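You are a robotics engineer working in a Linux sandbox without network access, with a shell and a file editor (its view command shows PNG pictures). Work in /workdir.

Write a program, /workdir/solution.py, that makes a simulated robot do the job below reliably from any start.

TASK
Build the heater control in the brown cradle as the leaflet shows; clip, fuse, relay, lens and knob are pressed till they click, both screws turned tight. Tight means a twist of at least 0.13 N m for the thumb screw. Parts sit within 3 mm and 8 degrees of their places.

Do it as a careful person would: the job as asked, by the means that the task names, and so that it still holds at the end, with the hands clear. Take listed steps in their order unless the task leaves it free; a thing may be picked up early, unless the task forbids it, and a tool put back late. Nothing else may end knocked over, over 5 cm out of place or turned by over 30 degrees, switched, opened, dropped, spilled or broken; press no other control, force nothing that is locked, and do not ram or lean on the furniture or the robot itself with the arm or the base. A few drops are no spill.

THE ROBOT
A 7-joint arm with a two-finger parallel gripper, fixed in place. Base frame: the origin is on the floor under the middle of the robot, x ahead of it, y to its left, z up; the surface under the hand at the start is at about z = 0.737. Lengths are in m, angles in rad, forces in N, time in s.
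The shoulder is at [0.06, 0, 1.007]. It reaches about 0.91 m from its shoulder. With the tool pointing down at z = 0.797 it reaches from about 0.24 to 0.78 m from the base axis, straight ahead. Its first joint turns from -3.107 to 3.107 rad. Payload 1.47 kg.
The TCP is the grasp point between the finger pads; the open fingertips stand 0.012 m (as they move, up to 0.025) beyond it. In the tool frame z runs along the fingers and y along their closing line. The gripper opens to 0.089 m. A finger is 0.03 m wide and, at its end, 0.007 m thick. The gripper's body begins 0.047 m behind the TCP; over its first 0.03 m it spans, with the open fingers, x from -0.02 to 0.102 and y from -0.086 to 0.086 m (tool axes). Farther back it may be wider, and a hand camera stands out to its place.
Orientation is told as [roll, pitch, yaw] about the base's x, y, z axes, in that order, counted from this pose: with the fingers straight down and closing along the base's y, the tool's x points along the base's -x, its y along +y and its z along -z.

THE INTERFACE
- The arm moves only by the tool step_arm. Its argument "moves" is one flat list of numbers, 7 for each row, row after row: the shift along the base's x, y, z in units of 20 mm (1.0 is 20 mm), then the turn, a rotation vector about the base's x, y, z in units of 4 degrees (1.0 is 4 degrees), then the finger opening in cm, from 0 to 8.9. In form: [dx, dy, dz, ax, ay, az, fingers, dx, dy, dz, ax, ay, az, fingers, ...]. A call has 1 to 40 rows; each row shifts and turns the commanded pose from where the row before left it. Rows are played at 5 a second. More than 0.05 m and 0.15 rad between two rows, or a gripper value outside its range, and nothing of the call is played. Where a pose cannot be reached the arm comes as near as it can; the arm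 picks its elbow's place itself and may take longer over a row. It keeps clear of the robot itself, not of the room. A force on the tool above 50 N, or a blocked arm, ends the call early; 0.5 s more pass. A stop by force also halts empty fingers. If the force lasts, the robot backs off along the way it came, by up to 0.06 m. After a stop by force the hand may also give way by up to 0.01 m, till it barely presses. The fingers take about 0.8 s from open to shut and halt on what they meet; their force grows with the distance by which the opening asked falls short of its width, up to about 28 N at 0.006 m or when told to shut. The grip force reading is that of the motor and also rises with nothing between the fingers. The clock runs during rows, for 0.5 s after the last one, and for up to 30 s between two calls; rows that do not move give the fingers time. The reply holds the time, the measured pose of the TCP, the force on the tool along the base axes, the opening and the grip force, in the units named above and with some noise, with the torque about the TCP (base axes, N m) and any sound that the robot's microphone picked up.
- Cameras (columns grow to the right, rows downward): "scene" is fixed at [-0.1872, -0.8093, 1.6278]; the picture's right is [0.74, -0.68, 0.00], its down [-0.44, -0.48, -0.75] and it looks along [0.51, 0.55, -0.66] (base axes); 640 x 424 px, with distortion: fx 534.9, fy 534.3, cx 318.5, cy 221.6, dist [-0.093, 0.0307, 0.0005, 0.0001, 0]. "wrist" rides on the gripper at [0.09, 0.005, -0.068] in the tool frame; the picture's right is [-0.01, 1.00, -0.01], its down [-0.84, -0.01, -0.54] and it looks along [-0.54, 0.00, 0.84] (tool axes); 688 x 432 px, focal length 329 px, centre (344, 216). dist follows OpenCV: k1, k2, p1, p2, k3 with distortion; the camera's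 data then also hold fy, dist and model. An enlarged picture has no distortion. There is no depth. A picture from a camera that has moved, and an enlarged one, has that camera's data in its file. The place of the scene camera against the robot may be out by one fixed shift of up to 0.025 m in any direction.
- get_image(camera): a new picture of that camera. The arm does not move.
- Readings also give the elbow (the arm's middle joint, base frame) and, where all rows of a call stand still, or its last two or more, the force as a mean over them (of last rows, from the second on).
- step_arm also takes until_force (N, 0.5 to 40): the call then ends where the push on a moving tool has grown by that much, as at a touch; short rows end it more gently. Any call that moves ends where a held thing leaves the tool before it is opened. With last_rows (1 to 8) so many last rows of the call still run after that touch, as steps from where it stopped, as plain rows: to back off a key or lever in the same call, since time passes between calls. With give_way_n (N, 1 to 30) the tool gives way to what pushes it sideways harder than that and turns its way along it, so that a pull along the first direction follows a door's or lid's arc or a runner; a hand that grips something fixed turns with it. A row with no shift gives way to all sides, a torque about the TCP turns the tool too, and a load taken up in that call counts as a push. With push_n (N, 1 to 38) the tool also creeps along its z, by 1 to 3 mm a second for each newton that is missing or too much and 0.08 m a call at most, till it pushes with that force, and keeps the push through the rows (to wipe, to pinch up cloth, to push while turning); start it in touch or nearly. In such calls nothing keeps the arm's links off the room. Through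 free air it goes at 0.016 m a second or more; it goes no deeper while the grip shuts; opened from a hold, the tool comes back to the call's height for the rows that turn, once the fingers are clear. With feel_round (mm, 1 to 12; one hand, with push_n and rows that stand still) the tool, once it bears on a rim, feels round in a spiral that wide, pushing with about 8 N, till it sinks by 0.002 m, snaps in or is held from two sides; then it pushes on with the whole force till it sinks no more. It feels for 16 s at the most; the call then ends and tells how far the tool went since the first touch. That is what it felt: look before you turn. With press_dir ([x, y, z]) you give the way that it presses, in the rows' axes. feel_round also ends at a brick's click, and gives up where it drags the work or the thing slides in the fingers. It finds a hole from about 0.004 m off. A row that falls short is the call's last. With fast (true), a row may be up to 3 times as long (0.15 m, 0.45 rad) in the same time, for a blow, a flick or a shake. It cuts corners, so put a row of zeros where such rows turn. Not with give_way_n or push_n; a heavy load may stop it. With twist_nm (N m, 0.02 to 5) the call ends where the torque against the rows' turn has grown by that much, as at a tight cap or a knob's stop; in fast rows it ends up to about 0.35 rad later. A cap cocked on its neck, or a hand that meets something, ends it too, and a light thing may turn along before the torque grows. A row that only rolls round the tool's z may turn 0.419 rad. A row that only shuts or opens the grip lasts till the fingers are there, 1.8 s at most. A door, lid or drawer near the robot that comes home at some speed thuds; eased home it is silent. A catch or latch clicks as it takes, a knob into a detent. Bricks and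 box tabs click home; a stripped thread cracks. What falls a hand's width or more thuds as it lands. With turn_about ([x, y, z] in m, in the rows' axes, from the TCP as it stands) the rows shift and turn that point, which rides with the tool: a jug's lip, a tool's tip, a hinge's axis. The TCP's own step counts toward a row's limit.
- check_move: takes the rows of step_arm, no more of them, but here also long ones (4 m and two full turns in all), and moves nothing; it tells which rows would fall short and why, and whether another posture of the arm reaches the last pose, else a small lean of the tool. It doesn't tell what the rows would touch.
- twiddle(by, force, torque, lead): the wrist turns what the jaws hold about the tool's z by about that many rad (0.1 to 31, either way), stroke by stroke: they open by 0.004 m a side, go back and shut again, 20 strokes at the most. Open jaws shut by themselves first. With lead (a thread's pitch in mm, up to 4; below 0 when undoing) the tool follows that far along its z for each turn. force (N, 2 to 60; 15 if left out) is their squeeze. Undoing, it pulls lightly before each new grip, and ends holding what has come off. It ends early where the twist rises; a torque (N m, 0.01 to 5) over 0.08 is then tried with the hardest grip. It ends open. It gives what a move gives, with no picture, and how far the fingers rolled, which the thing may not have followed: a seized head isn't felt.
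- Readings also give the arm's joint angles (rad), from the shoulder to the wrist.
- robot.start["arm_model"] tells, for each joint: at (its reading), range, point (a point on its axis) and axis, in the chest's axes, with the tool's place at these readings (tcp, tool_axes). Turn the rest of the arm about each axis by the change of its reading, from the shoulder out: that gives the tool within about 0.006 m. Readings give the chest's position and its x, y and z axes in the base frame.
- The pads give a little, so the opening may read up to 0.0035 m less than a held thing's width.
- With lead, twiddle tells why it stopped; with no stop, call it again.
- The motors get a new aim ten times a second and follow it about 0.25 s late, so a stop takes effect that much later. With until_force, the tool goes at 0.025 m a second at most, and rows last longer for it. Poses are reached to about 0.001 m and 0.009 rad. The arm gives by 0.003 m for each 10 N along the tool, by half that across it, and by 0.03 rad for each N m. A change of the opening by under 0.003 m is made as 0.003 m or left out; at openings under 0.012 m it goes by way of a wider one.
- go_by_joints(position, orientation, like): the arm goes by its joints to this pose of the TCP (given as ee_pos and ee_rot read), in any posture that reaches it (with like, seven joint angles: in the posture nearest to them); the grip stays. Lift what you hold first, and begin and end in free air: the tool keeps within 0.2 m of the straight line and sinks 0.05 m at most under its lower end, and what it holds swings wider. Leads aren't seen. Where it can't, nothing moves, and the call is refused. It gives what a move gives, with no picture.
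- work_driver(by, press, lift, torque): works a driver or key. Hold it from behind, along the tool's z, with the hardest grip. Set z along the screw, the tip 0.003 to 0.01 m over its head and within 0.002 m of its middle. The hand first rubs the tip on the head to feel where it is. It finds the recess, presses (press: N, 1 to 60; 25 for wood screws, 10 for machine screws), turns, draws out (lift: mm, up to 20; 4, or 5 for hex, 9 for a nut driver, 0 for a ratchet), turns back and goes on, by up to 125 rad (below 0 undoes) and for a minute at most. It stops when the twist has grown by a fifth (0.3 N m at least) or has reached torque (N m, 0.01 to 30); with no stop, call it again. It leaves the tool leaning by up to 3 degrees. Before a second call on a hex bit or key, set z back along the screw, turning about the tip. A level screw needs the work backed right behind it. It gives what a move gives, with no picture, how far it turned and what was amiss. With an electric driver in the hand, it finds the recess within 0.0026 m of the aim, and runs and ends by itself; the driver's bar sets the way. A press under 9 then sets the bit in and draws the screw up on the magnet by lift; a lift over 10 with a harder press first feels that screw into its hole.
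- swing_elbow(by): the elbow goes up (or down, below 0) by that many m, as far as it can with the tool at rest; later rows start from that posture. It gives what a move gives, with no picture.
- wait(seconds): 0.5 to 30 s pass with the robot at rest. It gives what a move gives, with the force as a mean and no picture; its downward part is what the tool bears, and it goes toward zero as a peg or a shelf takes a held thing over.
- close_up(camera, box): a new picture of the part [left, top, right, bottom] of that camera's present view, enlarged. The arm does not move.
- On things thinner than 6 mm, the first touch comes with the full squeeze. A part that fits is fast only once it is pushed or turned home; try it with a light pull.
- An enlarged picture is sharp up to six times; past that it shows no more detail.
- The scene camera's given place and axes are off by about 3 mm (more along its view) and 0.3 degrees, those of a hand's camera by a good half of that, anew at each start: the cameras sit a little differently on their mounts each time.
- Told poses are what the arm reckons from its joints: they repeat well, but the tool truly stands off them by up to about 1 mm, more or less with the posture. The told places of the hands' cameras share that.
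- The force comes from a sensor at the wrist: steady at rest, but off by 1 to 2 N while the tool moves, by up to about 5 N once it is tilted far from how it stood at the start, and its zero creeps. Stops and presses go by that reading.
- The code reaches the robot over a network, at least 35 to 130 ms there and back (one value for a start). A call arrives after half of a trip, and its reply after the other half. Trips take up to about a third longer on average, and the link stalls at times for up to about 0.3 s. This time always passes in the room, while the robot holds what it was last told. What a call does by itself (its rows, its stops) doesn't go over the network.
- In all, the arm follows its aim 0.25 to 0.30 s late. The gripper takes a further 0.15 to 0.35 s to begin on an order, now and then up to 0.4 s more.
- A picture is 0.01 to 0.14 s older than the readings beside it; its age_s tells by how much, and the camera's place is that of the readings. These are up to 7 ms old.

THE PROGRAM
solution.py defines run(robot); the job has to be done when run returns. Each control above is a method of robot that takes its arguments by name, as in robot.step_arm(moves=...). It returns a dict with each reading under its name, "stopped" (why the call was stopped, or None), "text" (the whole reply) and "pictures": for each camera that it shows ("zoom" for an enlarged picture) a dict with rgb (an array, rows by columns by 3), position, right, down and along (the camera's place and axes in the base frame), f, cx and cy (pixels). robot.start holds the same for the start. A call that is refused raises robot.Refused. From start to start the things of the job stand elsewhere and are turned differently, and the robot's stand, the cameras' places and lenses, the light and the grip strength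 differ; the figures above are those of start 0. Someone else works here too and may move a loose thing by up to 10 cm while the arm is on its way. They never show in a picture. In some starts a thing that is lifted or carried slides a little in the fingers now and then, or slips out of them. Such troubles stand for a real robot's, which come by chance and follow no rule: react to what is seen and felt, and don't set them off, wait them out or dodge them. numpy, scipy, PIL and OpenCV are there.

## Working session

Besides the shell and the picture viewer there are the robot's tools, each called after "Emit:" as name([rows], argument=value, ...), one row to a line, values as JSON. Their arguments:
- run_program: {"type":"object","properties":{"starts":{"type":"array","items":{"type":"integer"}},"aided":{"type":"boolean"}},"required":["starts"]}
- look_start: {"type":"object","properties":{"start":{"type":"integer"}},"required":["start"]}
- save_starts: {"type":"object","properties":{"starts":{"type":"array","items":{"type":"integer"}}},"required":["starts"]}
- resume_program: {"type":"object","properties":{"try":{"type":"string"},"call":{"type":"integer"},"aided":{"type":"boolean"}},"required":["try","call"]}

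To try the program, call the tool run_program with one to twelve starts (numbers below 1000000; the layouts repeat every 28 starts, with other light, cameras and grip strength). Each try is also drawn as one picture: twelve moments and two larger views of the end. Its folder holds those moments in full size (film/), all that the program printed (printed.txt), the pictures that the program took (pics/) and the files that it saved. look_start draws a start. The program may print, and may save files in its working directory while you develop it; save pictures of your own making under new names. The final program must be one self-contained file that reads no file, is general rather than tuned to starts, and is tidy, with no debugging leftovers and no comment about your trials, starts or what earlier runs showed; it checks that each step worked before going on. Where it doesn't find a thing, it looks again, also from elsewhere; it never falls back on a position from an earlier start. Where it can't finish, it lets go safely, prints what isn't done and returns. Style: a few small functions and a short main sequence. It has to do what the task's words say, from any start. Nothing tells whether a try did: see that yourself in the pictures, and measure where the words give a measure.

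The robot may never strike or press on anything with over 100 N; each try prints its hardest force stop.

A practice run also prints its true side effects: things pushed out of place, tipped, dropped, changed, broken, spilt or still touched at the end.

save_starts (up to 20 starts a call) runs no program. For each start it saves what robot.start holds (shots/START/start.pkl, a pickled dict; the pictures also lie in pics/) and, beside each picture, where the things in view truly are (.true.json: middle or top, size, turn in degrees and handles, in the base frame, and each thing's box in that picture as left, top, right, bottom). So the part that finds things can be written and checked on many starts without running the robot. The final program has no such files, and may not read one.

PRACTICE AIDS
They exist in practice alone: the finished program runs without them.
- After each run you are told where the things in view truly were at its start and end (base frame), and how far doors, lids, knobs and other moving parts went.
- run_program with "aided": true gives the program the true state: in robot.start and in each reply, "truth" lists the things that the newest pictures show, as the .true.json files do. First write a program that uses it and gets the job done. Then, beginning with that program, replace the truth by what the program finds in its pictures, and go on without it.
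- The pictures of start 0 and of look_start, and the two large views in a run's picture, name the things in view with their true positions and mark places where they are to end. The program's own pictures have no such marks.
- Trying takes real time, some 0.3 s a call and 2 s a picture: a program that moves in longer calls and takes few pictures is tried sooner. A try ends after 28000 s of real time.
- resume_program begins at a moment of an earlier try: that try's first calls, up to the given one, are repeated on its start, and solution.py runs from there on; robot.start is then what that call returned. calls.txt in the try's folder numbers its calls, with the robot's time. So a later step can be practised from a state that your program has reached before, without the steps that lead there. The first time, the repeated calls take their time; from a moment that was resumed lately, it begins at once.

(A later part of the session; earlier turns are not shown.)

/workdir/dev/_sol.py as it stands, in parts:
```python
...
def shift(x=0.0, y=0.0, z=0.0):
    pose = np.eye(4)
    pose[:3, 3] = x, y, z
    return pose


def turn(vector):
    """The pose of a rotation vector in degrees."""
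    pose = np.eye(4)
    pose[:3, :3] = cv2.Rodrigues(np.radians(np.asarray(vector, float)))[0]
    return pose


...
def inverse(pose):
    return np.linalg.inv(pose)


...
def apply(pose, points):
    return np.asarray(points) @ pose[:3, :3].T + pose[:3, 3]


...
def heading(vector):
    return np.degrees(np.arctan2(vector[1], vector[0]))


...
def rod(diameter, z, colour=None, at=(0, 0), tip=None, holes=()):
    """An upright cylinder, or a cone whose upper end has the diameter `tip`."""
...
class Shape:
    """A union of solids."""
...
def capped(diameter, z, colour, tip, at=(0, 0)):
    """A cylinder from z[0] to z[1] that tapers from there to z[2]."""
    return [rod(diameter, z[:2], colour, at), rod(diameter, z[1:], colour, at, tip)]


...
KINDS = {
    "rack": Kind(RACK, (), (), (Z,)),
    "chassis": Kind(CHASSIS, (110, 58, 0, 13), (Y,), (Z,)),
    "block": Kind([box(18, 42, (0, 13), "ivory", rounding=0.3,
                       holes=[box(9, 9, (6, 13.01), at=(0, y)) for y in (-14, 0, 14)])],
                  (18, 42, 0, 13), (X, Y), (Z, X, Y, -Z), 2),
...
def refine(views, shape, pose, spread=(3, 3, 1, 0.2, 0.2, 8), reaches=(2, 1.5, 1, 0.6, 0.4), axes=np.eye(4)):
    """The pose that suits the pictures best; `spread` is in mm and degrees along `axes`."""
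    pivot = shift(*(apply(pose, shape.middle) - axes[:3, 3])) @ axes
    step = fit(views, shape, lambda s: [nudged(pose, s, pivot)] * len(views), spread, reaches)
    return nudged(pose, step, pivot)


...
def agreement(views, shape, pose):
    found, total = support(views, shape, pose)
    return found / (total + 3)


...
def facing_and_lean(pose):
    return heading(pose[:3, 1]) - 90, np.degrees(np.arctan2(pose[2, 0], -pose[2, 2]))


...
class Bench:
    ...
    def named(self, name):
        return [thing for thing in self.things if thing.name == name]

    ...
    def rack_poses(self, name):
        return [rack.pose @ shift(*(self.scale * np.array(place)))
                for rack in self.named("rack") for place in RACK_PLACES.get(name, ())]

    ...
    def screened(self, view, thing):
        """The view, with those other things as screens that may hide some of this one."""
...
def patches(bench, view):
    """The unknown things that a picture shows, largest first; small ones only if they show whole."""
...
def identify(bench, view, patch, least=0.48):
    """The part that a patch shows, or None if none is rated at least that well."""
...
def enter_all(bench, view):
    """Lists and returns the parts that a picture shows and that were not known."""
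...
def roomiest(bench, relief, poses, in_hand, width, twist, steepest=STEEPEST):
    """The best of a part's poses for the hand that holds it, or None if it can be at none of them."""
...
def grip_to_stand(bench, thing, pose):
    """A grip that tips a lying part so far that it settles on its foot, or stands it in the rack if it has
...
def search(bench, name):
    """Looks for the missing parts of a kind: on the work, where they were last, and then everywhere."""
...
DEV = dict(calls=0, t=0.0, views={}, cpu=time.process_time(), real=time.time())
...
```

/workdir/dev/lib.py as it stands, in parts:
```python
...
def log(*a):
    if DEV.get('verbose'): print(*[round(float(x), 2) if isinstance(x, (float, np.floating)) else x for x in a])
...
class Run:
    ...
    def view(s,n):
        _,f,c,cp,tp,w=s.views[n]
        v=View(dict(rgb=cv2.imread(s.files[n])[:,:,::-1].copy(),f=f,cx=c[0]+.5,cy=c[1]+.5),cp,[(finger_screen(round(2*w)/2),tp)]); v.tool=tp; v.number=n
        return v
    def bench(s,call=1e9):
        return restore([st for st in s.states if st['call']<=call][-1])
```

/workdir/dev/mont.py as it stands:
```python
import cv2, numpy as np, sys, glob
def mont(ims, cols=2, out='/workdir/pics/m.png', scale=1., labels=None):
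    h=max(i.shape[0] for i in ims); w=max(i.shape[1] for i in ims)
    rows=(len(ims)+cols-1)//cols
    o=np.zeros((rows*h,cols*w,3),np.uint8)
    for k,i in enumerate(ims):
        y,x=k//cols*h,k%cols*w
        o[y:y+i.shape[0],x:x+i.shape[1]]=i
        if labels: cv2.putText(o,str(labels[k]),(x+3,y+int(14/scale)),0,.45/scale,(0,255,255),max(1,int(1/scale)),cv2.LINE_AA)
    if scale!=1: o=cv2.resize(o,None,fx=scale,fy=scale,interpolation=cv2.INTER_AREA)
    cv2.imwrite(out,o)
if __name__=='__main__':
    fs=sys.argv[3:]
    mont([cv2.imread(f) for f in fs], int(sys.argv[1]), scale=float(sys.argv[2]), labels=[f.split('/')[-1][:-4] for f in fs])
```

View /workdir/pics/m.png

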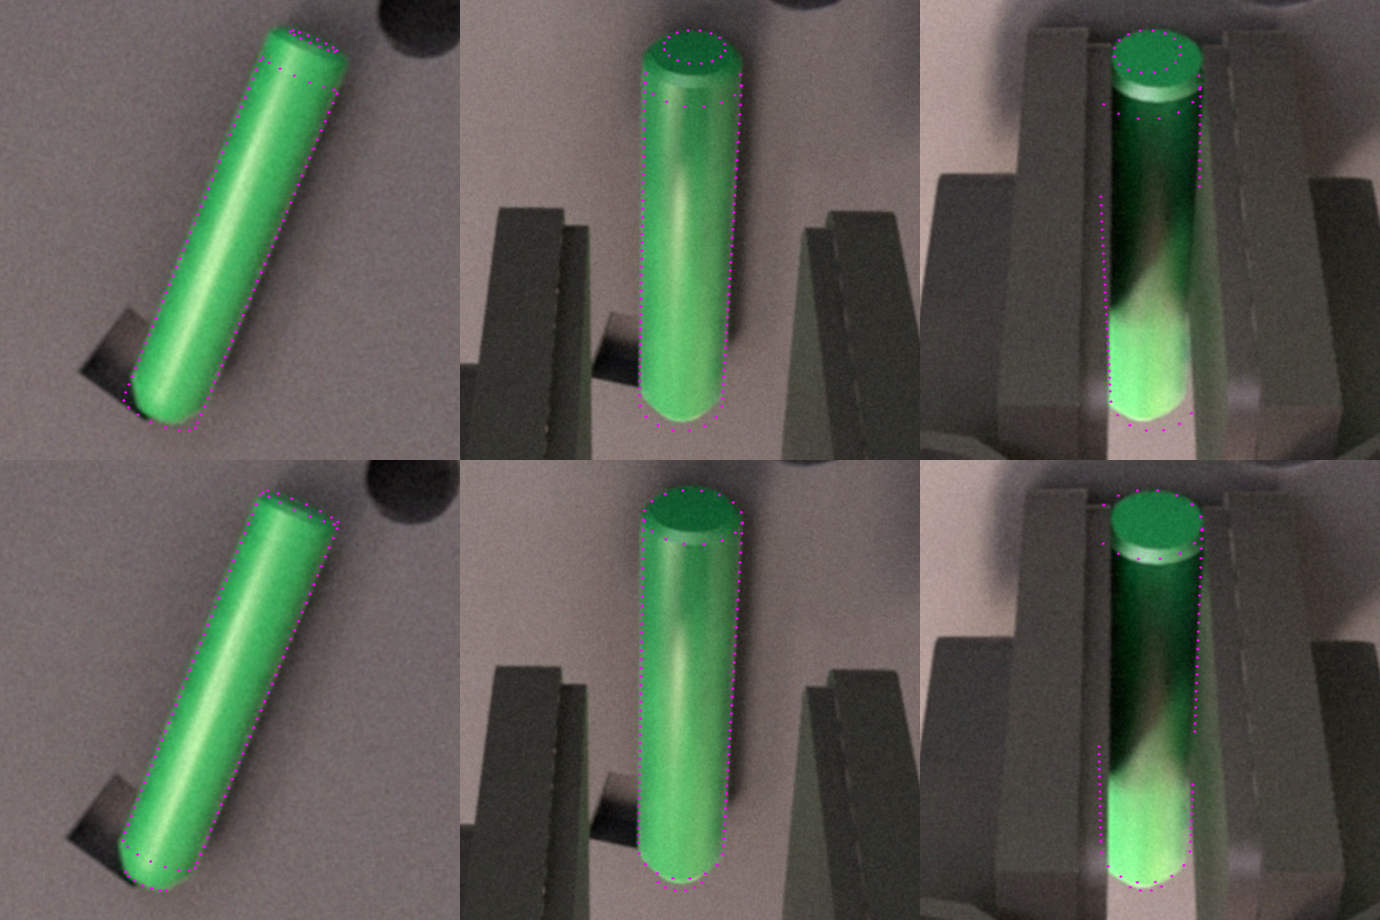

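```bash
cd /workdir/dev; grep -H "identify" /workdir/runs/03*/log.txt | grep -E "identify [0-9]+ [0-9]+ plunger \[ ?-?1" | cut -c1-200 | head -20; cat > t_.py <<'EOF'
from lib import *
r=Run('038_start1'); b=r.bench(825)
v=r.view(830); ps=patches(b,v); t=identify(b,v,ps[0])
models={'old':KINDS['plunger'].solids,
 'a':[rod(7.1,(0,1),'green',tip=8.3),*capped(8.3,(1,38.7,42),'green',4.6)],
 'b':[rod(7.1,(0,1),'green',tip=8.2),*capped(8.2,(1,38.7,42),'green',4.2)],
 'c':[rod(7.0,(0,1),'green',tip=8.0),*capped(8.0,(1,39,42),'green',4.6)],
}
for k,m in models.items():
  shape=Shape(m,b.scale); out=[]
  for n in (828,830,832,836):
    v=r.view(n)
    for flip in (0,180):
        p=shift(*t.middle)@turn(flip*Z)@shift(*-t.middle)@t.pose
        p=refine([v],shape,p,(2,2,.02,.1,.1,4),(3,2,1.5,1,.6,.4))
        out.append(agreement([v],shape,p))
  print(k,np.array(out))
  b.shapes['plunger']=shape; DEV['verbose']=1
  for n in (828,830):
    v=r.view(n); u=identify(b,v,patches(b,v)[0]); print(u.pose[:3,2]@t.pose[:3,2])
  DEV['verbose']=0
  # upright ones
  res=[]
  for run,n in (('038_start1',813),):
    rr=Run(run); bb=rr.bench(n); tt=bb.named('plunger')[0]; vv=bb.screened(rr.view(n),tt)
    p=refine([vv],shape,tt.pose,(2,2,.02,2,2,4),(3,2,1.5,1,.6,.4)); res.append(agreement([vv],shape,p))
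  print(res)
EOF
python3 t_.py
```

```text
/workdir/runs/035_start9/log.txt:[518 t926 c62 r517] identify 518 469 plunger [1. 0. 0.] 4 [0.7  0.79 0.98 1.  ] plunger [1. 0. 0.] 4 [0.67 0.76 0.95 1.  ]
/workdir/runs/035_start9/log.txt:[628 t1178 c183 r748] identify 628 431 plunger [ 1.  0. -0.] 4 [0.73 0.87 0.98 1.  ] plunger [ 1. -0.  0.] 4 [0.69 0.79 0.95 1.  ]
/workdir/runs/035_start9/log.txt:[663 t1254 c187 r786] identify 663 435 plunger [1. 0. 0.] 21 [0.48 0.56 0.85 0.86]
/workdir/runs/037_start1/log.txt:[1053 t1757 c145 r1399] identify 1053 447 plunger [ 1. -0.  0.] 23 [0.75 0.8  0.92 0.99] plunger [ 1. -0.  0.] 23 [0.71 0.73 0.91 0.98]
/workdir/runs/037_start1/log.txt:[1056 t1762 c146 r1404] identify 1056 421 plunger [ 1. -0.  0.] 23 [0.72 0.84 0.84 1.  ] plunger [ 1. -0. -0.] 23 [0.68 0.8  0.83 0.98]
/workdir/runs/037_start1/log.txt:[1069 t1784 c147 r1420] identify 1069 449 plunger [ 1. -0.  0.] 4 [0.72 0.69 0.95 1.  ] plunger [1. 0. 0.] 4 [0.68 0.66 0.93 1.  ]
/workdir/runs/037_start10/log.txt:[893 t1433 c126 r1133] identify 893 296 plunger [ 1.  0. -0.] 4 [0.63 0.81 0.89 1.  ] plunger [ 1. -0.  0.] 4 [0.56 0.65 0.89 0.98]
/workdir/runs/037_start10/log.txt:[911 t1465 c129 r1154] identify 911 384 plunger [1. 0. 0.] 4 [0.72 0.88 0.98 1.  ] plunger [ 1. -0.  0.] 4 [0.69 0.82 0.95 1.  ]
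/workdir/runs/037_start10/log.txt:[925 t1488 c130 r1171] identify 925 382 plunger [ 1. -0.  0.] 4 [0.71 0.83 0.96 1.  ] plunger [ 1.  0. -0.] 4 [0.67 0.77 0.94 1.  ]
/workdir/runs/037_start10/log.txt:[938 t1512 c133 r1190] identify 938 377 plunger [ 1. -0.  0.] 4 [0.73 0.85 0.96 1.  ] plunger [ 1. -0. -0.] 4 [0.7  0.8  0.95 1.  ]
/workdir/runs/037_start10/log.txt:[951 t1535 c135 r1207] identify 951 379 plunger [1. 0. 0.] 4 [0.7  0.83 0.96 1.  ] plunger [ 1.  0. -0.] 4 [0.68 0.81 0.95 1.  ]
/workdir/runs/037_start10/log.txt:[964 t1556 c137 r1224] identify 964 381 plunger [1. 0. 0.] 4 [0.7  0.82 0.96 1.  ] plunger [ 1. -0. -0.] 4 [0.66 0.77 0.94 1.  ]
/workdir/runs/037_start10/log.txt:[977 t1580 c140 r1242] identify 977 376 plunger [ 1. -0.  0.] 4 [0.72 0.85 0.96 1.  ] plunger [ 1. -0. -0.] 4 [0.69 0.8  0.94 1.  ]
/workdir/runs/037_start10/log.txt:[990 t1603 c142 r1259] identify 990 378 plunger [ 1. -0. -0.] 4 [0.7  0.82 0.96 1.  ] plunger [ 1. -0.  0.] 4 [0.68 0.79 0.95 1.  ]
/workdir/runs/037_start10/log.txt:[1003 t1623 c144 r1274] identify 1003 383 plunger [ 1. -0.  0.] 4 [0.7  0.82 0.96 1.  ] plunger [ 1.  0. -0.] 4 [0.67 0.77 0.94 1.  ]
/workdir/runs/037_start10/log.txt:[1016 t1647 c146 r1293] identify 1016 377 plunger [ 1. -0.  0.] 4 [0.73 0.86 0.96 1.  ] plunger [ 1. -0. -0.] 4 [0.69 0.8  0.94 1.  ]
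/workdir/runs/037_start10/log.txt:[1029 t1670 c149 r1311] identify 1029 378 plunger [ 1. -0.  0.] 4 [0.69 0.8  0.96 1.  ] plunger [ 1. -0.  0.] 4 [0.67 0.78 0.95 1.  ]
/workdir/runs/037_start10/log.txt:[1042 t1690 c151 r1326] identify 1042 382 plunger [1. 0. 0.] 4 [0.7  0.81 0.96 1.  ] plunger [ 1.  0. -0.] 4 [0.67 0.77 0.94 1.  ]
/workdir/runs/037_start10/log.txt:[1055 t1714 c153 r1346] identify 1055 377 plunger [ 1. -0.  0.] 4 [0.73 0.85 0.96 1.  ] plunger [ 1. -0. -0.] 4 [0.69 0.8  0.94 1.  ]
/workdir/runs/038_start1/log.txt:[828 t1392 c149 r1086] identify 828 263 plunger [ 1. -0.  0.] 23 [0.66 0.84 0.79 0.99] plunger [1. 0. 0.] 23 [0.64 0.82 0.76 0.99]
old [0.82 0.85 0.81 0.84 0.73 0.83 0.52 0.63]
identify 828 263 plunger [ 1. -0.  0.] 23 [0.66 0.84 0.79 0.99] plunger [1. 0. 0.] 23 [0.64 0.82 0.76 0.99]
-0.999993687612444
identify 830 456 plunger [1. 0. 0.] 23 [0.67 0.82 0.9  0.98] plunger [ 1. -0.  0.] 23 [0.65 0.83 0.91 0.94]
1.0
[np.float64(0.8276991734956902)]
a [0.79 0.87 0.81 0.84 0.77 0.86 0.52 0.58]
identify 828 263 plunger [ 1. -0.  0.] 23 [0.68 0.87 0.79 0.99] plunger [1. 0. 0.] 23 [0.63 0.79 0.75 0.99]
-0.9999905470353365
identify 830 456 plunger [ 1. -0.  0.] 23 [0.71 0.84 0.92 1.  ] plunger [ 1. -0.  0.] 23 [0.66 0.81 0.91 0.96]
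-0.9999954625574703
[np.float64(0.7649004015064257)]
b [0.74 0.86 0.75 0.79 0.76 0.82 0.51 0.72]
identify 828 263 plunger [ 1. -0.  0.] 23 [0.68 0.86 0.79 0.99] plunger [1. 0. 0.] 23 [0.62 0.77 0.75 0.99]
-0.9999768323393969
identify 830 456 plunger [ 1. -0.  0.] 23 [0.69 0.82 0.9  1.  ] plunger [ 1. -0.  0.] 23 [0.66 0.77 0.9  0.99]
-0.9999987009818961
[np.float64(0.7395038062810696)]
c [0.67 0.73 0.63 0.59 0.58 0.65 0.68 0.77]
identify 828 263 plunger [ 1. -0.  0.] 23 [0.63 0.73 0.77 1.  ] plunger [1. 0. 0.] 23 [0.58 0.66 0.73 0.99]
-0.9999991503816611
identify 830 456 plunger [1. 0. 0.] 23 [0.62 0.62 0.89 1.  ] plunger [ 1. -0.  0.] 23 [0.61 0.64 0.88 0.99]
-0.9999989856731726
[np.float64(0.6924695353845903)]
```

```bash
cd /workdir/dev; cat > t_.py <<'EOF'
from lib import *
import re
models={'old':KINDS['plunger'].solids,
 'a':[rod(7.1,(0,1),'green',tip=8.3),*capped(8.3,(1,38.7,42),'green',4.6)],
 'd':[rod(7.1,(0,1),'green',tip=8.3),*capped(8.3,(1,38.7,42),'green',5.2)],
 'e':[rod(7.1,(0,1),'green',tip=8.4),*capped(8.4,(1,39,42),'green',5.0)],
}
ly=[('035_start9',518),('035_start9',628),('037_start1',1053),('037_start1',1056),('037_start1',1069),('037_start10',893),('037_start10',911),('037_start10',1029),('038_start1',828),('038_start1',830)]
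up=[]
for d in sorted(glob.glob('/workdir/runs/03[3-8]*')):
    for l in open(d+'/log.txt'):
        m=re.search(r' take plunger (\d+) \S+ foot (\S+) \[\s*(\S+)',l)
        if m and abs(float(m[3]))<.1: up.append((d.split('/')[-1],int(m[1]))); break
for k,m in models.items():
  out=[];dirs=[]
  for run,n in ly:
    r=Run(run); b=r.bench(n); b.things=[t for t in b.things if t.name!='plunger']; b.shapes['plunger']=Shape(m,b.scale); v=r.view(n)
    L=[]; _sol.log=lambda *a:L.append(a)
    for p in patches(b,v):
        u=identify(b,v,p)
        if u and u.name=='plunger':
            s=[float(x.split('[')[2].split()[0]) for x in L[-1][3:]]; out.append(s[0]-s[1]); dirs.append(heading(u.pose[:3,2]))
  print(k,np.array(out),np.round(dirs))
  res=[]
  for run,n in up:
    rr=Run(run); bb=rr.bench(n); tt=bb.named('plunger')[0]; vv=bb.screened(rr.view(n),tt); shape=Shape(m,bb.scale)
    p=refine([vv],shape,tt.pose,(2,2,.02,2,2,4),(3,2,1.5,1,.6,.4)); res.append(agreement([vv],shape,p))
  print(np.array(res))
EOF
python3 t_.py; ./lg 038_start2 985 | head -60 | cut -c1-200;  grep identify /workdir/runs/038_start2/log.txt | tail -22 | cut -c1-220
```

```text
986 shut 6.0 6.14 [.01 -.51 -.5] [1. .5 -.9]
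987 hold spindle 987 .7 [.02 -.43 -.] [.04 .17 -.] 6.0
990 hold spindle 990 .58 [. .2 .24] [.01 .35 .] 6.0
991 host chassis 991 .86 [.56 .51 .06] [.11 -.05 .01]
992 settle [.14 -.12 .54] [-.18 .18 .1]
993 down 0 [-.18 .17 .] [.8 .3 1.]
996 there spindle 996 .83 .99
996 seat spindle [-.08 .4 .2] .25
1000 grip lamp merit .54 w 7.5 mid [-. . 23.4] | f/l [-66. .] lift .0 gap 8 tw -90 | f/l [-12. .] lift .0 gap 3 tw -136
1002 take lamp 1002 .78 foot -.0 [. . 1.] [.42 -.04 -.]
1005 shut 7.2 7.47 [.3 .1 -.24] [1. .7 -.8]
1006 hold lamp 1006 .6 [-.1 -.12 .] [-.01 -.03 -.] 7.2
1011 TROUBLE TEST DROP
1013 fallen 998 1013 .02
1019 aside lamp NONE
1022 drag lamp -90 130 0 0 [.14 .52 -.59] [1.5 .6 2.5]
1023 dragged [-56.66 119.72 -3.49] [1.1 .8 -.8]
1026 there lamp 1026 .06 .17
1026 TROUBLE the lamp is not where it was
1028 fallen 998 1028 .02
1052 aside lamp NONE
1056 drag lamp -90 130 0 0 [.69 .29 -.67] [-.9 .2 6.1]
1057 dragged [-59.31 115.69 -3.27] [1.4 1.2 -1.]
1060 there lamp 1060 .06 .18
1060 TROUBLE the lamp is not where it was
1062 fallen 998 1062 .02
1091 aside lamp NONE
1095 drag lamp 90 70 0 45 [.24 . -.58] [-.1 .8 3.3]
1096 dragged [32.64 -61.1 -2.78] [1.3 1.4 -1.]
1099 there lamp 1099 .08 .15
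1099 TROUBLE the lamp is not where it was
1101 fallen 998 1101 .05
1106 aside lamp NONE
1110 drag lamp -90 130 0 0 [-.2 -.72 -.69] [-.2 .8 3.2]
1111 dragged [-55.7 115.18 -3.09] [1.2 1.3 -1.5]
1115 there lamp 1115 .07 .18
1115 TROUBLE the lamp is not where it was
1117 fallen 998 1117 .03
1142 aside lamp NONE
1146 drag lamp -90 130 0 0 [.95 .5 -.67] [.3 .9 3.2]
1147 dragged [-58.45 116. -2.77] [1.6 1.4 -1.5]
1151 untwist [.75 . . 1.7 . 1.4 .28] [.72 -.16 .02 1.8 .01 1.5 .27]
1153 there lamp 1153 .06 .17
1153 TROUBLE the lamp is not where it was
1155 fallen 998 1155 .02
1181 aside lamp NONE
1184 drag lamp 90 70 15 90 [.08 .14 -1.14] [.4 1.6 2.4]
1185 dragged [32.98 -61.46 -3.14] [1.7 2.1 -1.7]
1188 there lamp 1188 .1 .15
1188 TROUBLE the lamp is not where it was
1190 fallen 998 1190 .03
1195 aside lamp NONE
1198 drag lamp -90 130 0 0 [-.41 .68 -.68] [.5 .5 2.6]
1199 dragged [-56.31 116.38 -3.28] [1.4 1.2 -1.7]
1200 Traceback (most recent call last):
[1173 t2190 c492 r1895] identify 1173 238
[1173 t2190 c492 r1895] identify 1173 166
[1173 t2190 c493 r1896] identify 1173 213
[1173 t2190 c493 r1896] identify 1173 162
[1173 t2190 c493 r1897] identify 1173 35
[1174 t2190 c495 r1900] identify 1174 419
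[1174 t2190 c495 r1901] identify 1174 230
[1174 t2190 c496 r1901] identify 1174 238
[1174 t2190 c496 r1901] identify 1174 164
[1174 t2190 c496 r1902] identify 1174 210
[1174 t2190 c497 r1902] identify 1174 162
[1174 t2190 c497 r1903] identify 1174 34
[1175 t2190 c499 r1906] identify 1175 238
[1175 t2190 c499 r1906] identify 1175 166
[1175 t2190 c499 r1907] identify 1175 206
[1175 t2190 c500 r1907] identify 1175 161
[1175 t2190 c500 r1907] identify 1175 41
[1176 t2190 c501 r1911] identify 1176 39
[1179 t2209 c502 r1915] identify 1179 299 lamp [ 1.  0. -0.] 4 [0.65 0.77 0.82 0.94]
[1181 t2213 c502 r1917] identify 1181 218 lamp [ 1.  0. -0.] 4 [0.74 0.82 0.91 0.99]
[1193 t2264 c539 r1978] identify 1193 234 lamp [ 1. -0.  0.] 4 [0.69 0.81 0.86 0.99]
[1195 t2268 c539 r1980] identify 1195 215 lamp [ 1. -0.  0.] 4 [0.72 0.83 0.91 0.98]Traceback (most recent call last):
  File "/workdir/dev/t_.py", line 18, in <module>
    L=[]; _sol.log=lambda *a:L.append(a)
          ^^^^
NameError: name '_sol' is not defined
```

```bash
cd /workdir/dev; sed -i 's/^import re$/import re, _sol/' t_.py; python3 t_.py; cat > t2_.py <<'EOF'
from lib import *
import _sol
r=Run('038_start2'); b=r.bench(1013); v=r.view(1019); t=enter_all(b,v)[0]; print(t.name,t.pose, b.scale)
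print('rack',b.named('rack')[0].pose[:3,3], [p[:3,3] for p in b.rack_poses('lamp')], b.arm.shoulder)
o=_sol.tried_grip; st=[]
def tg(bench, relief, starts, goals, in_hand, width, face, steepest):
    s=roomiest(bench, relief, starts, in_hand, width, 0)
    if s:
        ih = in_hand @ shift(*(-s.lift * s.pose[2, :3]))
        g=roomiest(bench, relief, goals, ih, width, 0, steepest)
        st.append((len(goals),round(facing_and_lean(s.pose@inverse(in_hand))[1]),round(s.lift,1),g and (round(facing_and_lean(g.pose@inverse(ih))[1]),round(g.lift,1)), apply(ih,t.shape.middle).round()))
    return o(bench, relief, starts, goals, in_hand, width, face, steepest)
_sol.tried_grip=tg
print(grip_to_stand(b,t,t.pose))
for s in st:
    if s[3]: print(s)
EOF
python3 t2_.py
```

```text
old [0.03 0.04 0.04 0.04 0.04 0.07 0.03 0.02 0.02 0.01] [-147. -146.  -47.  -47.  -30.   94.   90.   90. -121.   59.]
[0.86 0.86 0.83 0.82 0.86 0.31 0.83 0.83 0.82 0.84 0.83 0.89]
a [0.03 0.03 0.03 0.02 0.02 0.02 0.05 0.03 0.05 0.04] [-147. -146.  -47.  -47.  -30.  -86.   90.   90. -121. -121.]
[0.67 0.76 0.73 0.74 0.75 0.32 0.75 0.76 0.75 0.73 0.76 0.77]
d [0.03 0.03 0.05 0.04 0.06 0.01 0.05 0.03 0.04 0.  ] [-147. -146.  -47.  -47.  -30.  -86.   90.   90. -121. -121.]
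[0.86 0.86 0.83 0.81 0.85 0.32 0.83 0.83 0.82 0.83 0.83 0.89]
lamp [[  0.     0.2    0.98 451.77]
 [ -0.    -0.98   0.2  188.24]
 [  1.    -0.     0.   740.21]
 [  0.     0.     0.     1.  ]] 1.0235212366896855
rack [593.45  91.72 736.14] [array([569.21, 162.45, 744.31]), array([598.26, 125.4 , 744.33])] [  60.    0. 1007.]
None
(36, 0, np.float64(3.5), (77, np.float64(23.5)), array([-4., -0., 21.]))
(36, 0, np.float64(3.5), (77, np.float64(20.6)), array([-7., -0., 21.]))
(36, 0, np.float64(3.5), (77, np.float64(26.4)), array([-1., -0., 21.]))
(36, -5, np.float64(5.1), (72, np.float64(4.1)), array([-4., -0., 23.]))
(36, 0, np.float64(3.5), (77, np.float64(17.5)), array([-10.,  -0.,  21.]))
(36, 0, np.float64(3.5), (77, np.float64(29.4)), array([ 2., -0., 21.]))
(36, -5, np.float64(5.1), (72, np.float64(1.1)), array([-7., -0., 24.]))
(36, -5, np.float64(5.1), (72, np.float64(7.0)), array([-1., -0., 23.]))
(36, -10, np.float64(6.6), (67, np.float64(3.3)), array([-4., -0., 25.]))
(36, 0, np.float64(3.5), (77, np.float64(14.2)), array([-13.,   0.,  21.]))
(36, 0, np.float64(3.5), (77, np.float64(32.3)), array([ 5., -0., 21.]))
(36, -5, np.float64(5.1), (72, 0), array([-10.,   0.,  24.]))
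(36, -5, np.float64(5.1), (72, np.float64(9.9)), array([ 2., -0., 23.]))
(36, -10, np.float64(6.6), (67, np.float64(0.4)), array([-7., -0., 26.]))
(36, -10, np.float64(6.6), (67, np.float64(6.3)), array([-1., -0., 25.]))
(36, -15, np.float64(8.1), (62, np.float64(2.5)), array([-3., -0., 27.]))
(36, 0, np.float64(3.5), (77, np.float64(11.8)), array([-16.,  -0.,  21.]))
(36, 0, np.float64(3.5), (77, np.float64(35.2)), array([ 8., -0., 21.]))
(36, -5, np.float64(5.1), (72, 0), array([-13.,   0.,  24.]))
(36, -5, np.float64(5.1), (72, np.float64(18.3)), array([ 5., -0., 23.]))
(36, -10, np.float64(6.6), (67, 0), array([-10.,  -0.,  26.]))
(36, -10, np.float64(6.6), (67, np.float64(9.2)), array([ 2., -0., 24.]))
(36, -15, np.float64(8.1), (62, np.float64(0.9)), array([-6., -0., 28.]))
(36, -15, np.float64(8.1), (62, np.float64(5.4)), array([-0., -0., 26.]))
(36, -20, np.float64(9.6), (57, np.float64(1.5)), array([-3., -0., 29.]))
(36, -5, np.float64(5.1), (72, 0), array([-16.,  -0.,  24.]))
(36, -5, np.float64(5.1), (72, np.float64(21.2)), array([ 8.,  0., 22.]))
(36, -10, np.float64(6.6), (67, 0), array([-13.,   0.,  27.]))
(36, -10, np.float64(6.6), (67, np.float64(12.1)), array([ 5., -0., 24.]))
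(36, -15, np.float64(8.1), (62, 0), array([-9.,  0., 28.]))
(36, -15, np.float64(8.1), (62, np.float64(8.3)), array([ 3., -0., 25.]))
(36, -20, np.float64(9.6), (57, 0), array([-5., -0., 30.]))
(36, -20, np.float64(9.6), (57, np.float64(4.4)), array([ 0., -0., 28.]))
(36, -25, np.float64(11.0), (52, np.float64(0.5)), array([-2., -0., 30.]))
(36, -10, np.float64(6.6), (67, 0), array([-15.,  -0.,  27.]))
(36, -10, np.float64(6.6), (67, np.float64(15.0)), array([ 8.,  0., 23.]))
(36, -15, np.float64(8.1), (62, 0), array([-12.,   0.,  29.]))
(36, -15, np.float64(8.1), (62, np.float64(11.2)), array([ 5., -0., 25.]))
(36, -20, np.float64(9.6), (57, 0), array([-8.,  0., 31.]))
(36, -20, np.float64(9.6), (57, np.float64(7.4)), array([ 3., -0., 27.]))
(36, -25, np.float64(11.0), (52, 0), array([-4., -0., 31.]))
(36, -25, np.float64(11.0), (52, np.float64(3.4)), array([ 1., -0., 29.]))
(36, -30, np.float64(12.3), (47, np.float64(0.5)), array([-0., -0., 31.]))
(36, -15, np.float64(8.1), (62, 0), array([-15.,  -0.,  30.]))
(36, -15, np.float64(8.1), (62, np.float64(14.2)), array([ 8.,  0., 24.]))
(36, -20, np.float64(9.6), (57, 0), array([-11.,   0.,  32.]))
(36, -20, np.float64(9.6), (57, np.float64(10.3)), array([ 6., -0., 26.]))
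(36, -25, np.float64(11.0), (52, 0), array([-7., -0., 33.]))
(36, -25, np.float64(11.0), (52, np.float64(6.3)), array([ 4., -0., 28.]))
(36, -30, np.float64(12.3), (47, 0), array([-3., -0., 33.]))
(36, -30, np.float64(12.3), (47, np.float64(2.3)), array([ 2., -0., 30.]))
(36, -20, np.float64(9.6), (57, 0), array([-14.,  -0.,  33.]))
(36, -20, np.float64(9.6), (57, np.float64(13.2)), array([ 9.,  0., 24.]))
(36, -25, np.float64(11.0), (52, 0), array([-10.,   0.,  34.]))
(36, -25, np.float64(11.0), (52, np.float64(9.2)), array([ 7., -0., 26.]))
(36, -30, np.float64(12.3), (47, 0), array([-6.,  0., 34.]))
(36, -30, np.float64(12.3), (47, np.float64(5.2)), array([ 5., -0., 28.]))
(36, -25, np.float64(11.0), (52, 0), array([-12.,  -0.,  35.]))
(36, -25, np.float64(11.0), (52, np.float64(12.2)), array([ 9.,  0., 25.]))
(36, -30, np.float64(12.3), (47, 0), array([-8.,  0., 36.]))
(36, -30, np.float64(12.3), (47, np.float64(8.1)), array([ 7., -0., 27.]))
(36, -30, np.float64(12.3), (47, 0), array([-11.,  -0.,  37.]))
(36, -30, np.float64(12.3), (47, np.float64(11.0)), array([10.,  0., 25.]))Traceback (most recent call last):
  File "/workdir/dev/t_.py", line 22, in <module>
    s=[float(x.split('[')[2].split()[0]) for x in L[-1][3:]]; out.append(s[0]-s[1]); dirs.append(heading(u.pose[:3,2]))
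                                                                              ~^^^
IndexError: list index out of range
```

```bash
cd /workdir/dev; grep -H -A4 "aside capacitor" /workdir/runs/0[23]*/log.txt | grep -E "take|shut|aside" | cut -c14-190 | head -40; ./lg 038_start3 800 | head -70 | cut -c1-200
```

```text
/031_start3/log.txt:[80 t129 c31 r84] aside capacitor merit 0.89 w 7.9 mid [-0.   0.  20.8] | f/l [-57.  -0.] lift 0.0 gap 8 tw -77 | f/l [-60.  -0.] lift 0.0 gap 8 tw -80
/031_start3/log.txt-[82 t133 c31 r86]  take capacitor 82 0.95 foot 5.92 [0. 0. 1.] [-0.36 -0.37  0.  ]
/031_start3/log.txt-[85 t138 c32 r87]  shut 8.1 7.89 [-0.26  0.52 -0.35] [ 0.6  0.2 -0.1]
/037_start8/log.txt:[664 t1114 c129 r889] aside capacitor merit 0.10 w 16.7 mid [-6.7  0.  26.2] | f/l [-170.  -10.] lift 9.5 gap 8 tw 67 | f/l [-180.   65.] lift 0.8 gap 8 tw 1
/037_start8/log.txt-[666 t1118 c129 r891]  take capacitor 666 0.95 foot -0.0 [-0.  1. -0.] [0.18 0.02 0.  ]
/037_start8/log.txt-[669 t1122 c129 r893]  shut 16.8 16.69 [ 0.3   0.33 -0.32] [ 0.  -0.3  0.4]
/038_start1/log.txt:[474 t770 c75 r595] aside capacitor merit -0.04 w 19.4 mid [-6.1 -0.  25.3] | f/l [ 76. -10.] lift 8.3 gap 8 tw 154 | f/l [-60.  65.] lift 0.0 gap 8 tw -137
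/038_start1/log.txt-[477 t781 c75 r600]  take capacitor 477 0.88 foot -0.0 [ 0.  1. -0.] [-0.17  0.47  0.  ]
/038_start1/log.txt-[480 t785 c75 r603]  shut 19.2 19.36 [ 0.16 -0.28  0.01] [ 0.1 -0.3  0.2]
/038_start3/log.txt:[96 t169 c41 r147] aside capacitor merit 0.89 w 7.9 mid [-0.   0.  20.8] | f/l [-57.  -0.] lift 0.0 gap 8 tw -77 | f/l [-60.  -0.] lift 0.0 gap 8 tw -80
/038_start3/log.txt-[98 t175 c41 r150]  take capacitor 98 0.93 foot 5.94 [-0.  0.  1.] [ 0.03 -0.44  0.  ]
/038_start3/log.txt-[101 t180 c41 r152]  shut 8.1 7.89 [ 0.31  0.01 -0.21] [ 0.5 -0.1  0. ]
/038_start3/log.txt:[566 t983 c129 r790] aside capacitor merit 0.76 w 17.8 mid [ 0.  -0.  21.5] | f/l [-148.    0.] lift 5.9 gap 8 tw 10 | f/l [90. -0.] lift 0.0 gap 8 tw 129
/038_start3/log.txt-[568 t991 c129 r794]  take capacitor 568 0.95 foot 0.0 [0. 1. 0.] [-0.03 -0.24  0.  ]
/038_start3/log.txt-[571 t996 c129 r796]  shut 17.8 17.76 [ 0.02 -0.21 -0.14] [ 0.9 -0.9  0.4]
/038_start3/log.txt:[579 t1011 c134 r811] aside capacitor merit 0.79 w 17.8 mid [ 0.   0.  21.5] | f/l [-270.   -0.] lift 5.9 gap 8 tw 129 | f/l [-150.    0.] lift 0.0 gap 8 tw 
/038_start3/log.txt-[581 t1017 c134 r814]  take capacitor 581 0.94 foot -0.0 [ 0.  1. -0.] [-0.22  0.21  0.  ]
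/038_start3/log.txt-[584 t1022 c134 r816]  shut 17.8 17.76 [ 0.48 -0.62 -0.24] [ 0.6 -0.6  0.9]
/038_start3/log.txt:[592 t1036 c136 r828] aside capacitor merit -0.01 w 17.8 mid [-7.3  0.  26.2] | f/l [-150.  -10.] lift 9.0 gap 8 tw 7 | f/l [-60.  65.] lift 1.4 gap 8 tw -15
/038_start3/log.txt-[594 t1041 c136 r831]  take capacitor 594 0.92 foot -0.0 [-0.  1.  0.] [-0.12 -0.47 -0.  ]
/038_start3/log.txt-[597 t1046 c136 r833]  shut 17.8 17.76 [-0.45  0.58  0.26] [ 0.4 -0.6  0.8]
800 take grommet 800 .93 foot -.0 [-. -. 1.] [-.17 -.19 .]
803 shut 15.5 15.79 [-.04 -.11 .31] [.1 -.2 .3]
804 hold grommet 804 .91 [.28 .14 -.] [. .07 .01] 15.5
809 TROUBLE TEST DROP
811 fallen 796 811 .02
817 aside grommet merit .79 w 15.8 mid [-2.1 . 23.4] | f/l [-149. -.] lift .0 gap 8 tw 35 | f/l [-150. -20.] lift .0 gap 8 tw 31
819 take grommet 819 .86 foot .0 [-.35 -. .94] [-.01 .1 .]
822 shut 15.5 15.79 [-.32 -.32 .42] [.1 -.3 .8]
823 hold grommet 823 .89 [-.38 .45 .] [. . .04] 15.5
826 put [-.29 -.04 .42] [-.3 -.1 .7]
830 grip grommet merit .14 w 15.8 mid [3.6 . 25.5] | f/l [-150. -5.] lift .0 gap 8 tw 39 | f/l [-219. -5.] lift 5.3 gap 3 tw 94
832 take grommet 832 .93 foot .0 [. -. 1.] [-.39 .12 .]
835 shut 15.5 15.79 [-.1 -.3 .72] [-.2 . -.1]
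836 hold grommet 836 .89 [.34 .04 .] [-. . .03] 15.5
839 hold grommet 839 .82 [-. .22 -.43] [. -.45 .03] 15.5
840 host chassis 840 .85 [-.58 .49 .07] [.02 .04 -.11]
841 settle [-.28 .05 -.02] [-.16 .06 -.2]
842 down 0 [.34 .31 2.48] [-1.6 -2.8 6.5]
847 settle [-.46 -.02 -.1] [. . .]
848 settle [-.36 .08 .] [.11 . .]
849 touch [-.36 -.12 2.6]
856 press False [-.26 -.22 -.2] [-3.2 -5.1 18.3] [-1.73 -2.81 -11.9]
858 there grommet 858 .84 1.0
858 seat grommet [.37 .32 .03] .18
862 grip grommet merit .62 w 20.7 mid [-6. -. 23.4] | f/l [20. -.] lift .0 gap 8 tw -123 | f/l [-129. -.] lift 1.7 gap 8 tw -8
864 take grommet 864 .91 foot .0 [-. . 1.] [.09 .07 .]
867 shut 20.7 20.72 [-.93 -.23 -.14] [-.1 -.1 .1]
868 hold grommet 868 .78 [.1 .47 -.] [.02 .01 -.01] 20.7
873 TROUBLE TEST DROP
875 fallen 860 875 .04
880 aside grommet merit .24 w 15.8 mid [-7.7 -. 19.6] | f/l [-86. -10.] lift 7.0 gap 8 tw -15 | f/l [. 64.] lift .6 gap 8 tw -150
882 take grommet 882 .9 foot -.0 [1. -. -.] [-.44 .11 -.]
885 shut 15.5 15.79 [-.23 .27 .12] [-.1 .1 -.3]
886 hold grommet 886 .81 [-.3 -.17 -.] [-. .02 -.01] 15.5
890 put [.93 .61 -.26] [-.8 -1.2 1.2]
894 grip grommet merit .08 w 15.8 mid [4.3 . 26.3] | f/l [-. 20.] lift .0 gap 8 tw -129 | f/l [-39. -.] lift 1.5 gap 5 tw -98
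896 take grommet 896 .87 foot .0 [-.35 . .94] [-.22 -.14 .]
899 shut 15.5 15.79 [.33 -.5 -.24] [-.4 -.4 .]
900 hold grommet 900 .82 [-.04 .03 -.] [-. .06 -.] 15.5
903 hold grommet 903 .82 [. -.67 .95] [.01 2.86 -.04] 15.5
904 host chassis 904 .86 [-.78 .31 .06] [.02 -.04 -.04]
905 settle [-.18 -.52 -.23] [-.1 -.12 -.12]
906 settle [.12 .18 -.43] [-.1 -.06 -.12]
907 down 0 [-.01 .86 3.16] [-1.5 -1. 6.5]
912 settle [-.44 -.58 -.09] [. -.11 -.]
913 settle [-.34 -.38 .11] [. -.11 -.]
914 settle [.36 .52 -.29] [.11 .29 -.]
915 settle [.16 .52 -.09] [.17 .29 -.]
916 touch [.16 .22 3.31]
930 press False [2.46 2.62 2.91] [-4.9 -5.2 40.4] [-3.95 -2.81 -26.27]
934 settle [.46 .22 .11] [-. .11 .11]
935 settle [.26 -.58 .21] [.29 -.12 -.46]
936 settle [-.54 .02 -.19] [-.11 .11 .]
937 settle [-.34 -.08 .11] [-.11 .11 .]
938 touch [.36 .32 3.11]
952 press False [2.36 2.62 3.01] [-5.5 -5.2 40.3] [-4.3 -3.19 -26.09]
953 TROUBLE the grommet does not go home
955 seat grommet [.17 1.53 2.98] 1.78
958 settle [-.34 -.15 .38] [-.11 .17 .01]
959 touch [.16 .75 3.48]
973 press False [2.66 2.95 3.38] [-5.3 -5.6 41.] [-4.13 -3.18 -26.01]
977 settle [-.14 .35 .08] [. . .]
978 touch [.26 .25 3.38]
992 press False [2.36 2.45 2.98] [-5.5 -5. 40.1] [-3.9 -3.03 -25.94]
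993 TROUBLE the grommet does not go home
995 seat grommet [.17 .8 3.] .35
998 settle [-.34 -.25 -.62] [-.17 .17 -.12]
999 settle [-.24 -.15 -.52] [-.17 .17 -.12]
1000 touch [.36 .35 3.58]
1014 press False [2.06 2.35 2.98] [-6.5 -5.5 41.] [-3.87 -3.19 -24.02]
```

```bash
cd /workdir/dev; cat > t_.py <<'EOF'
from lib import *
r=Run('038_start3'); ims=[]
for n in (819,832,858,864,882,886,896,903,955):
    v=r.view(n); im=v.rgb[:,:,::-1]; im=np.uint8(255*(im/255.)**.55); h,w=im.shape[:2]
    im=cv2.resize(im[:,(w-h)//2:(w+h)//2],(400,400)); cv2.putText(im,str(n),(5,20),0,.6,(0,255,255),2); ims.append(im)
cv2.imwrite('/workdir/pics/m.png',np.vstack([np.hstack(ims[i:i+3]) for i in (0,3,6)]))
EOF
python3 t_.py; ls /workdir/runs/038_start3; for r in 037_start8 038_start1 038_start3; do grep -A22 "grip capacitor" /workdir/runs/$r/log.txt | grep -E "down|press|seat cap" | tail -3; done
```

```text
calls.txt
film
film.png
log.txt
pics
printed.txt
solution.py
states.pkl
text.txt
views.pkl
[690 t1156 c130 r919]  down 0 [ 0.07  0.17 -0.17] [ 0.5 -0.8  2. ]
[693 t1160 c130 r922]  seat capacitor [-0.18  0.55  0.04] 0.68
[504 t831 c76 r639]  down 0 [-0.08 -0.01 -0.08] [ 0.  -0.3  2.6]
[507 t834 c77 r642]  seat capacitor [0.23 0.14 0.05] 0.66
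[619 t1086 c137 r862]  down 0 [0.46 0.2  0.08] [ 0.3 -0.7  3.1]
[622 t1089 c137 r865]  seat capacitor [0.14 0.15 0.01] 0.25
```

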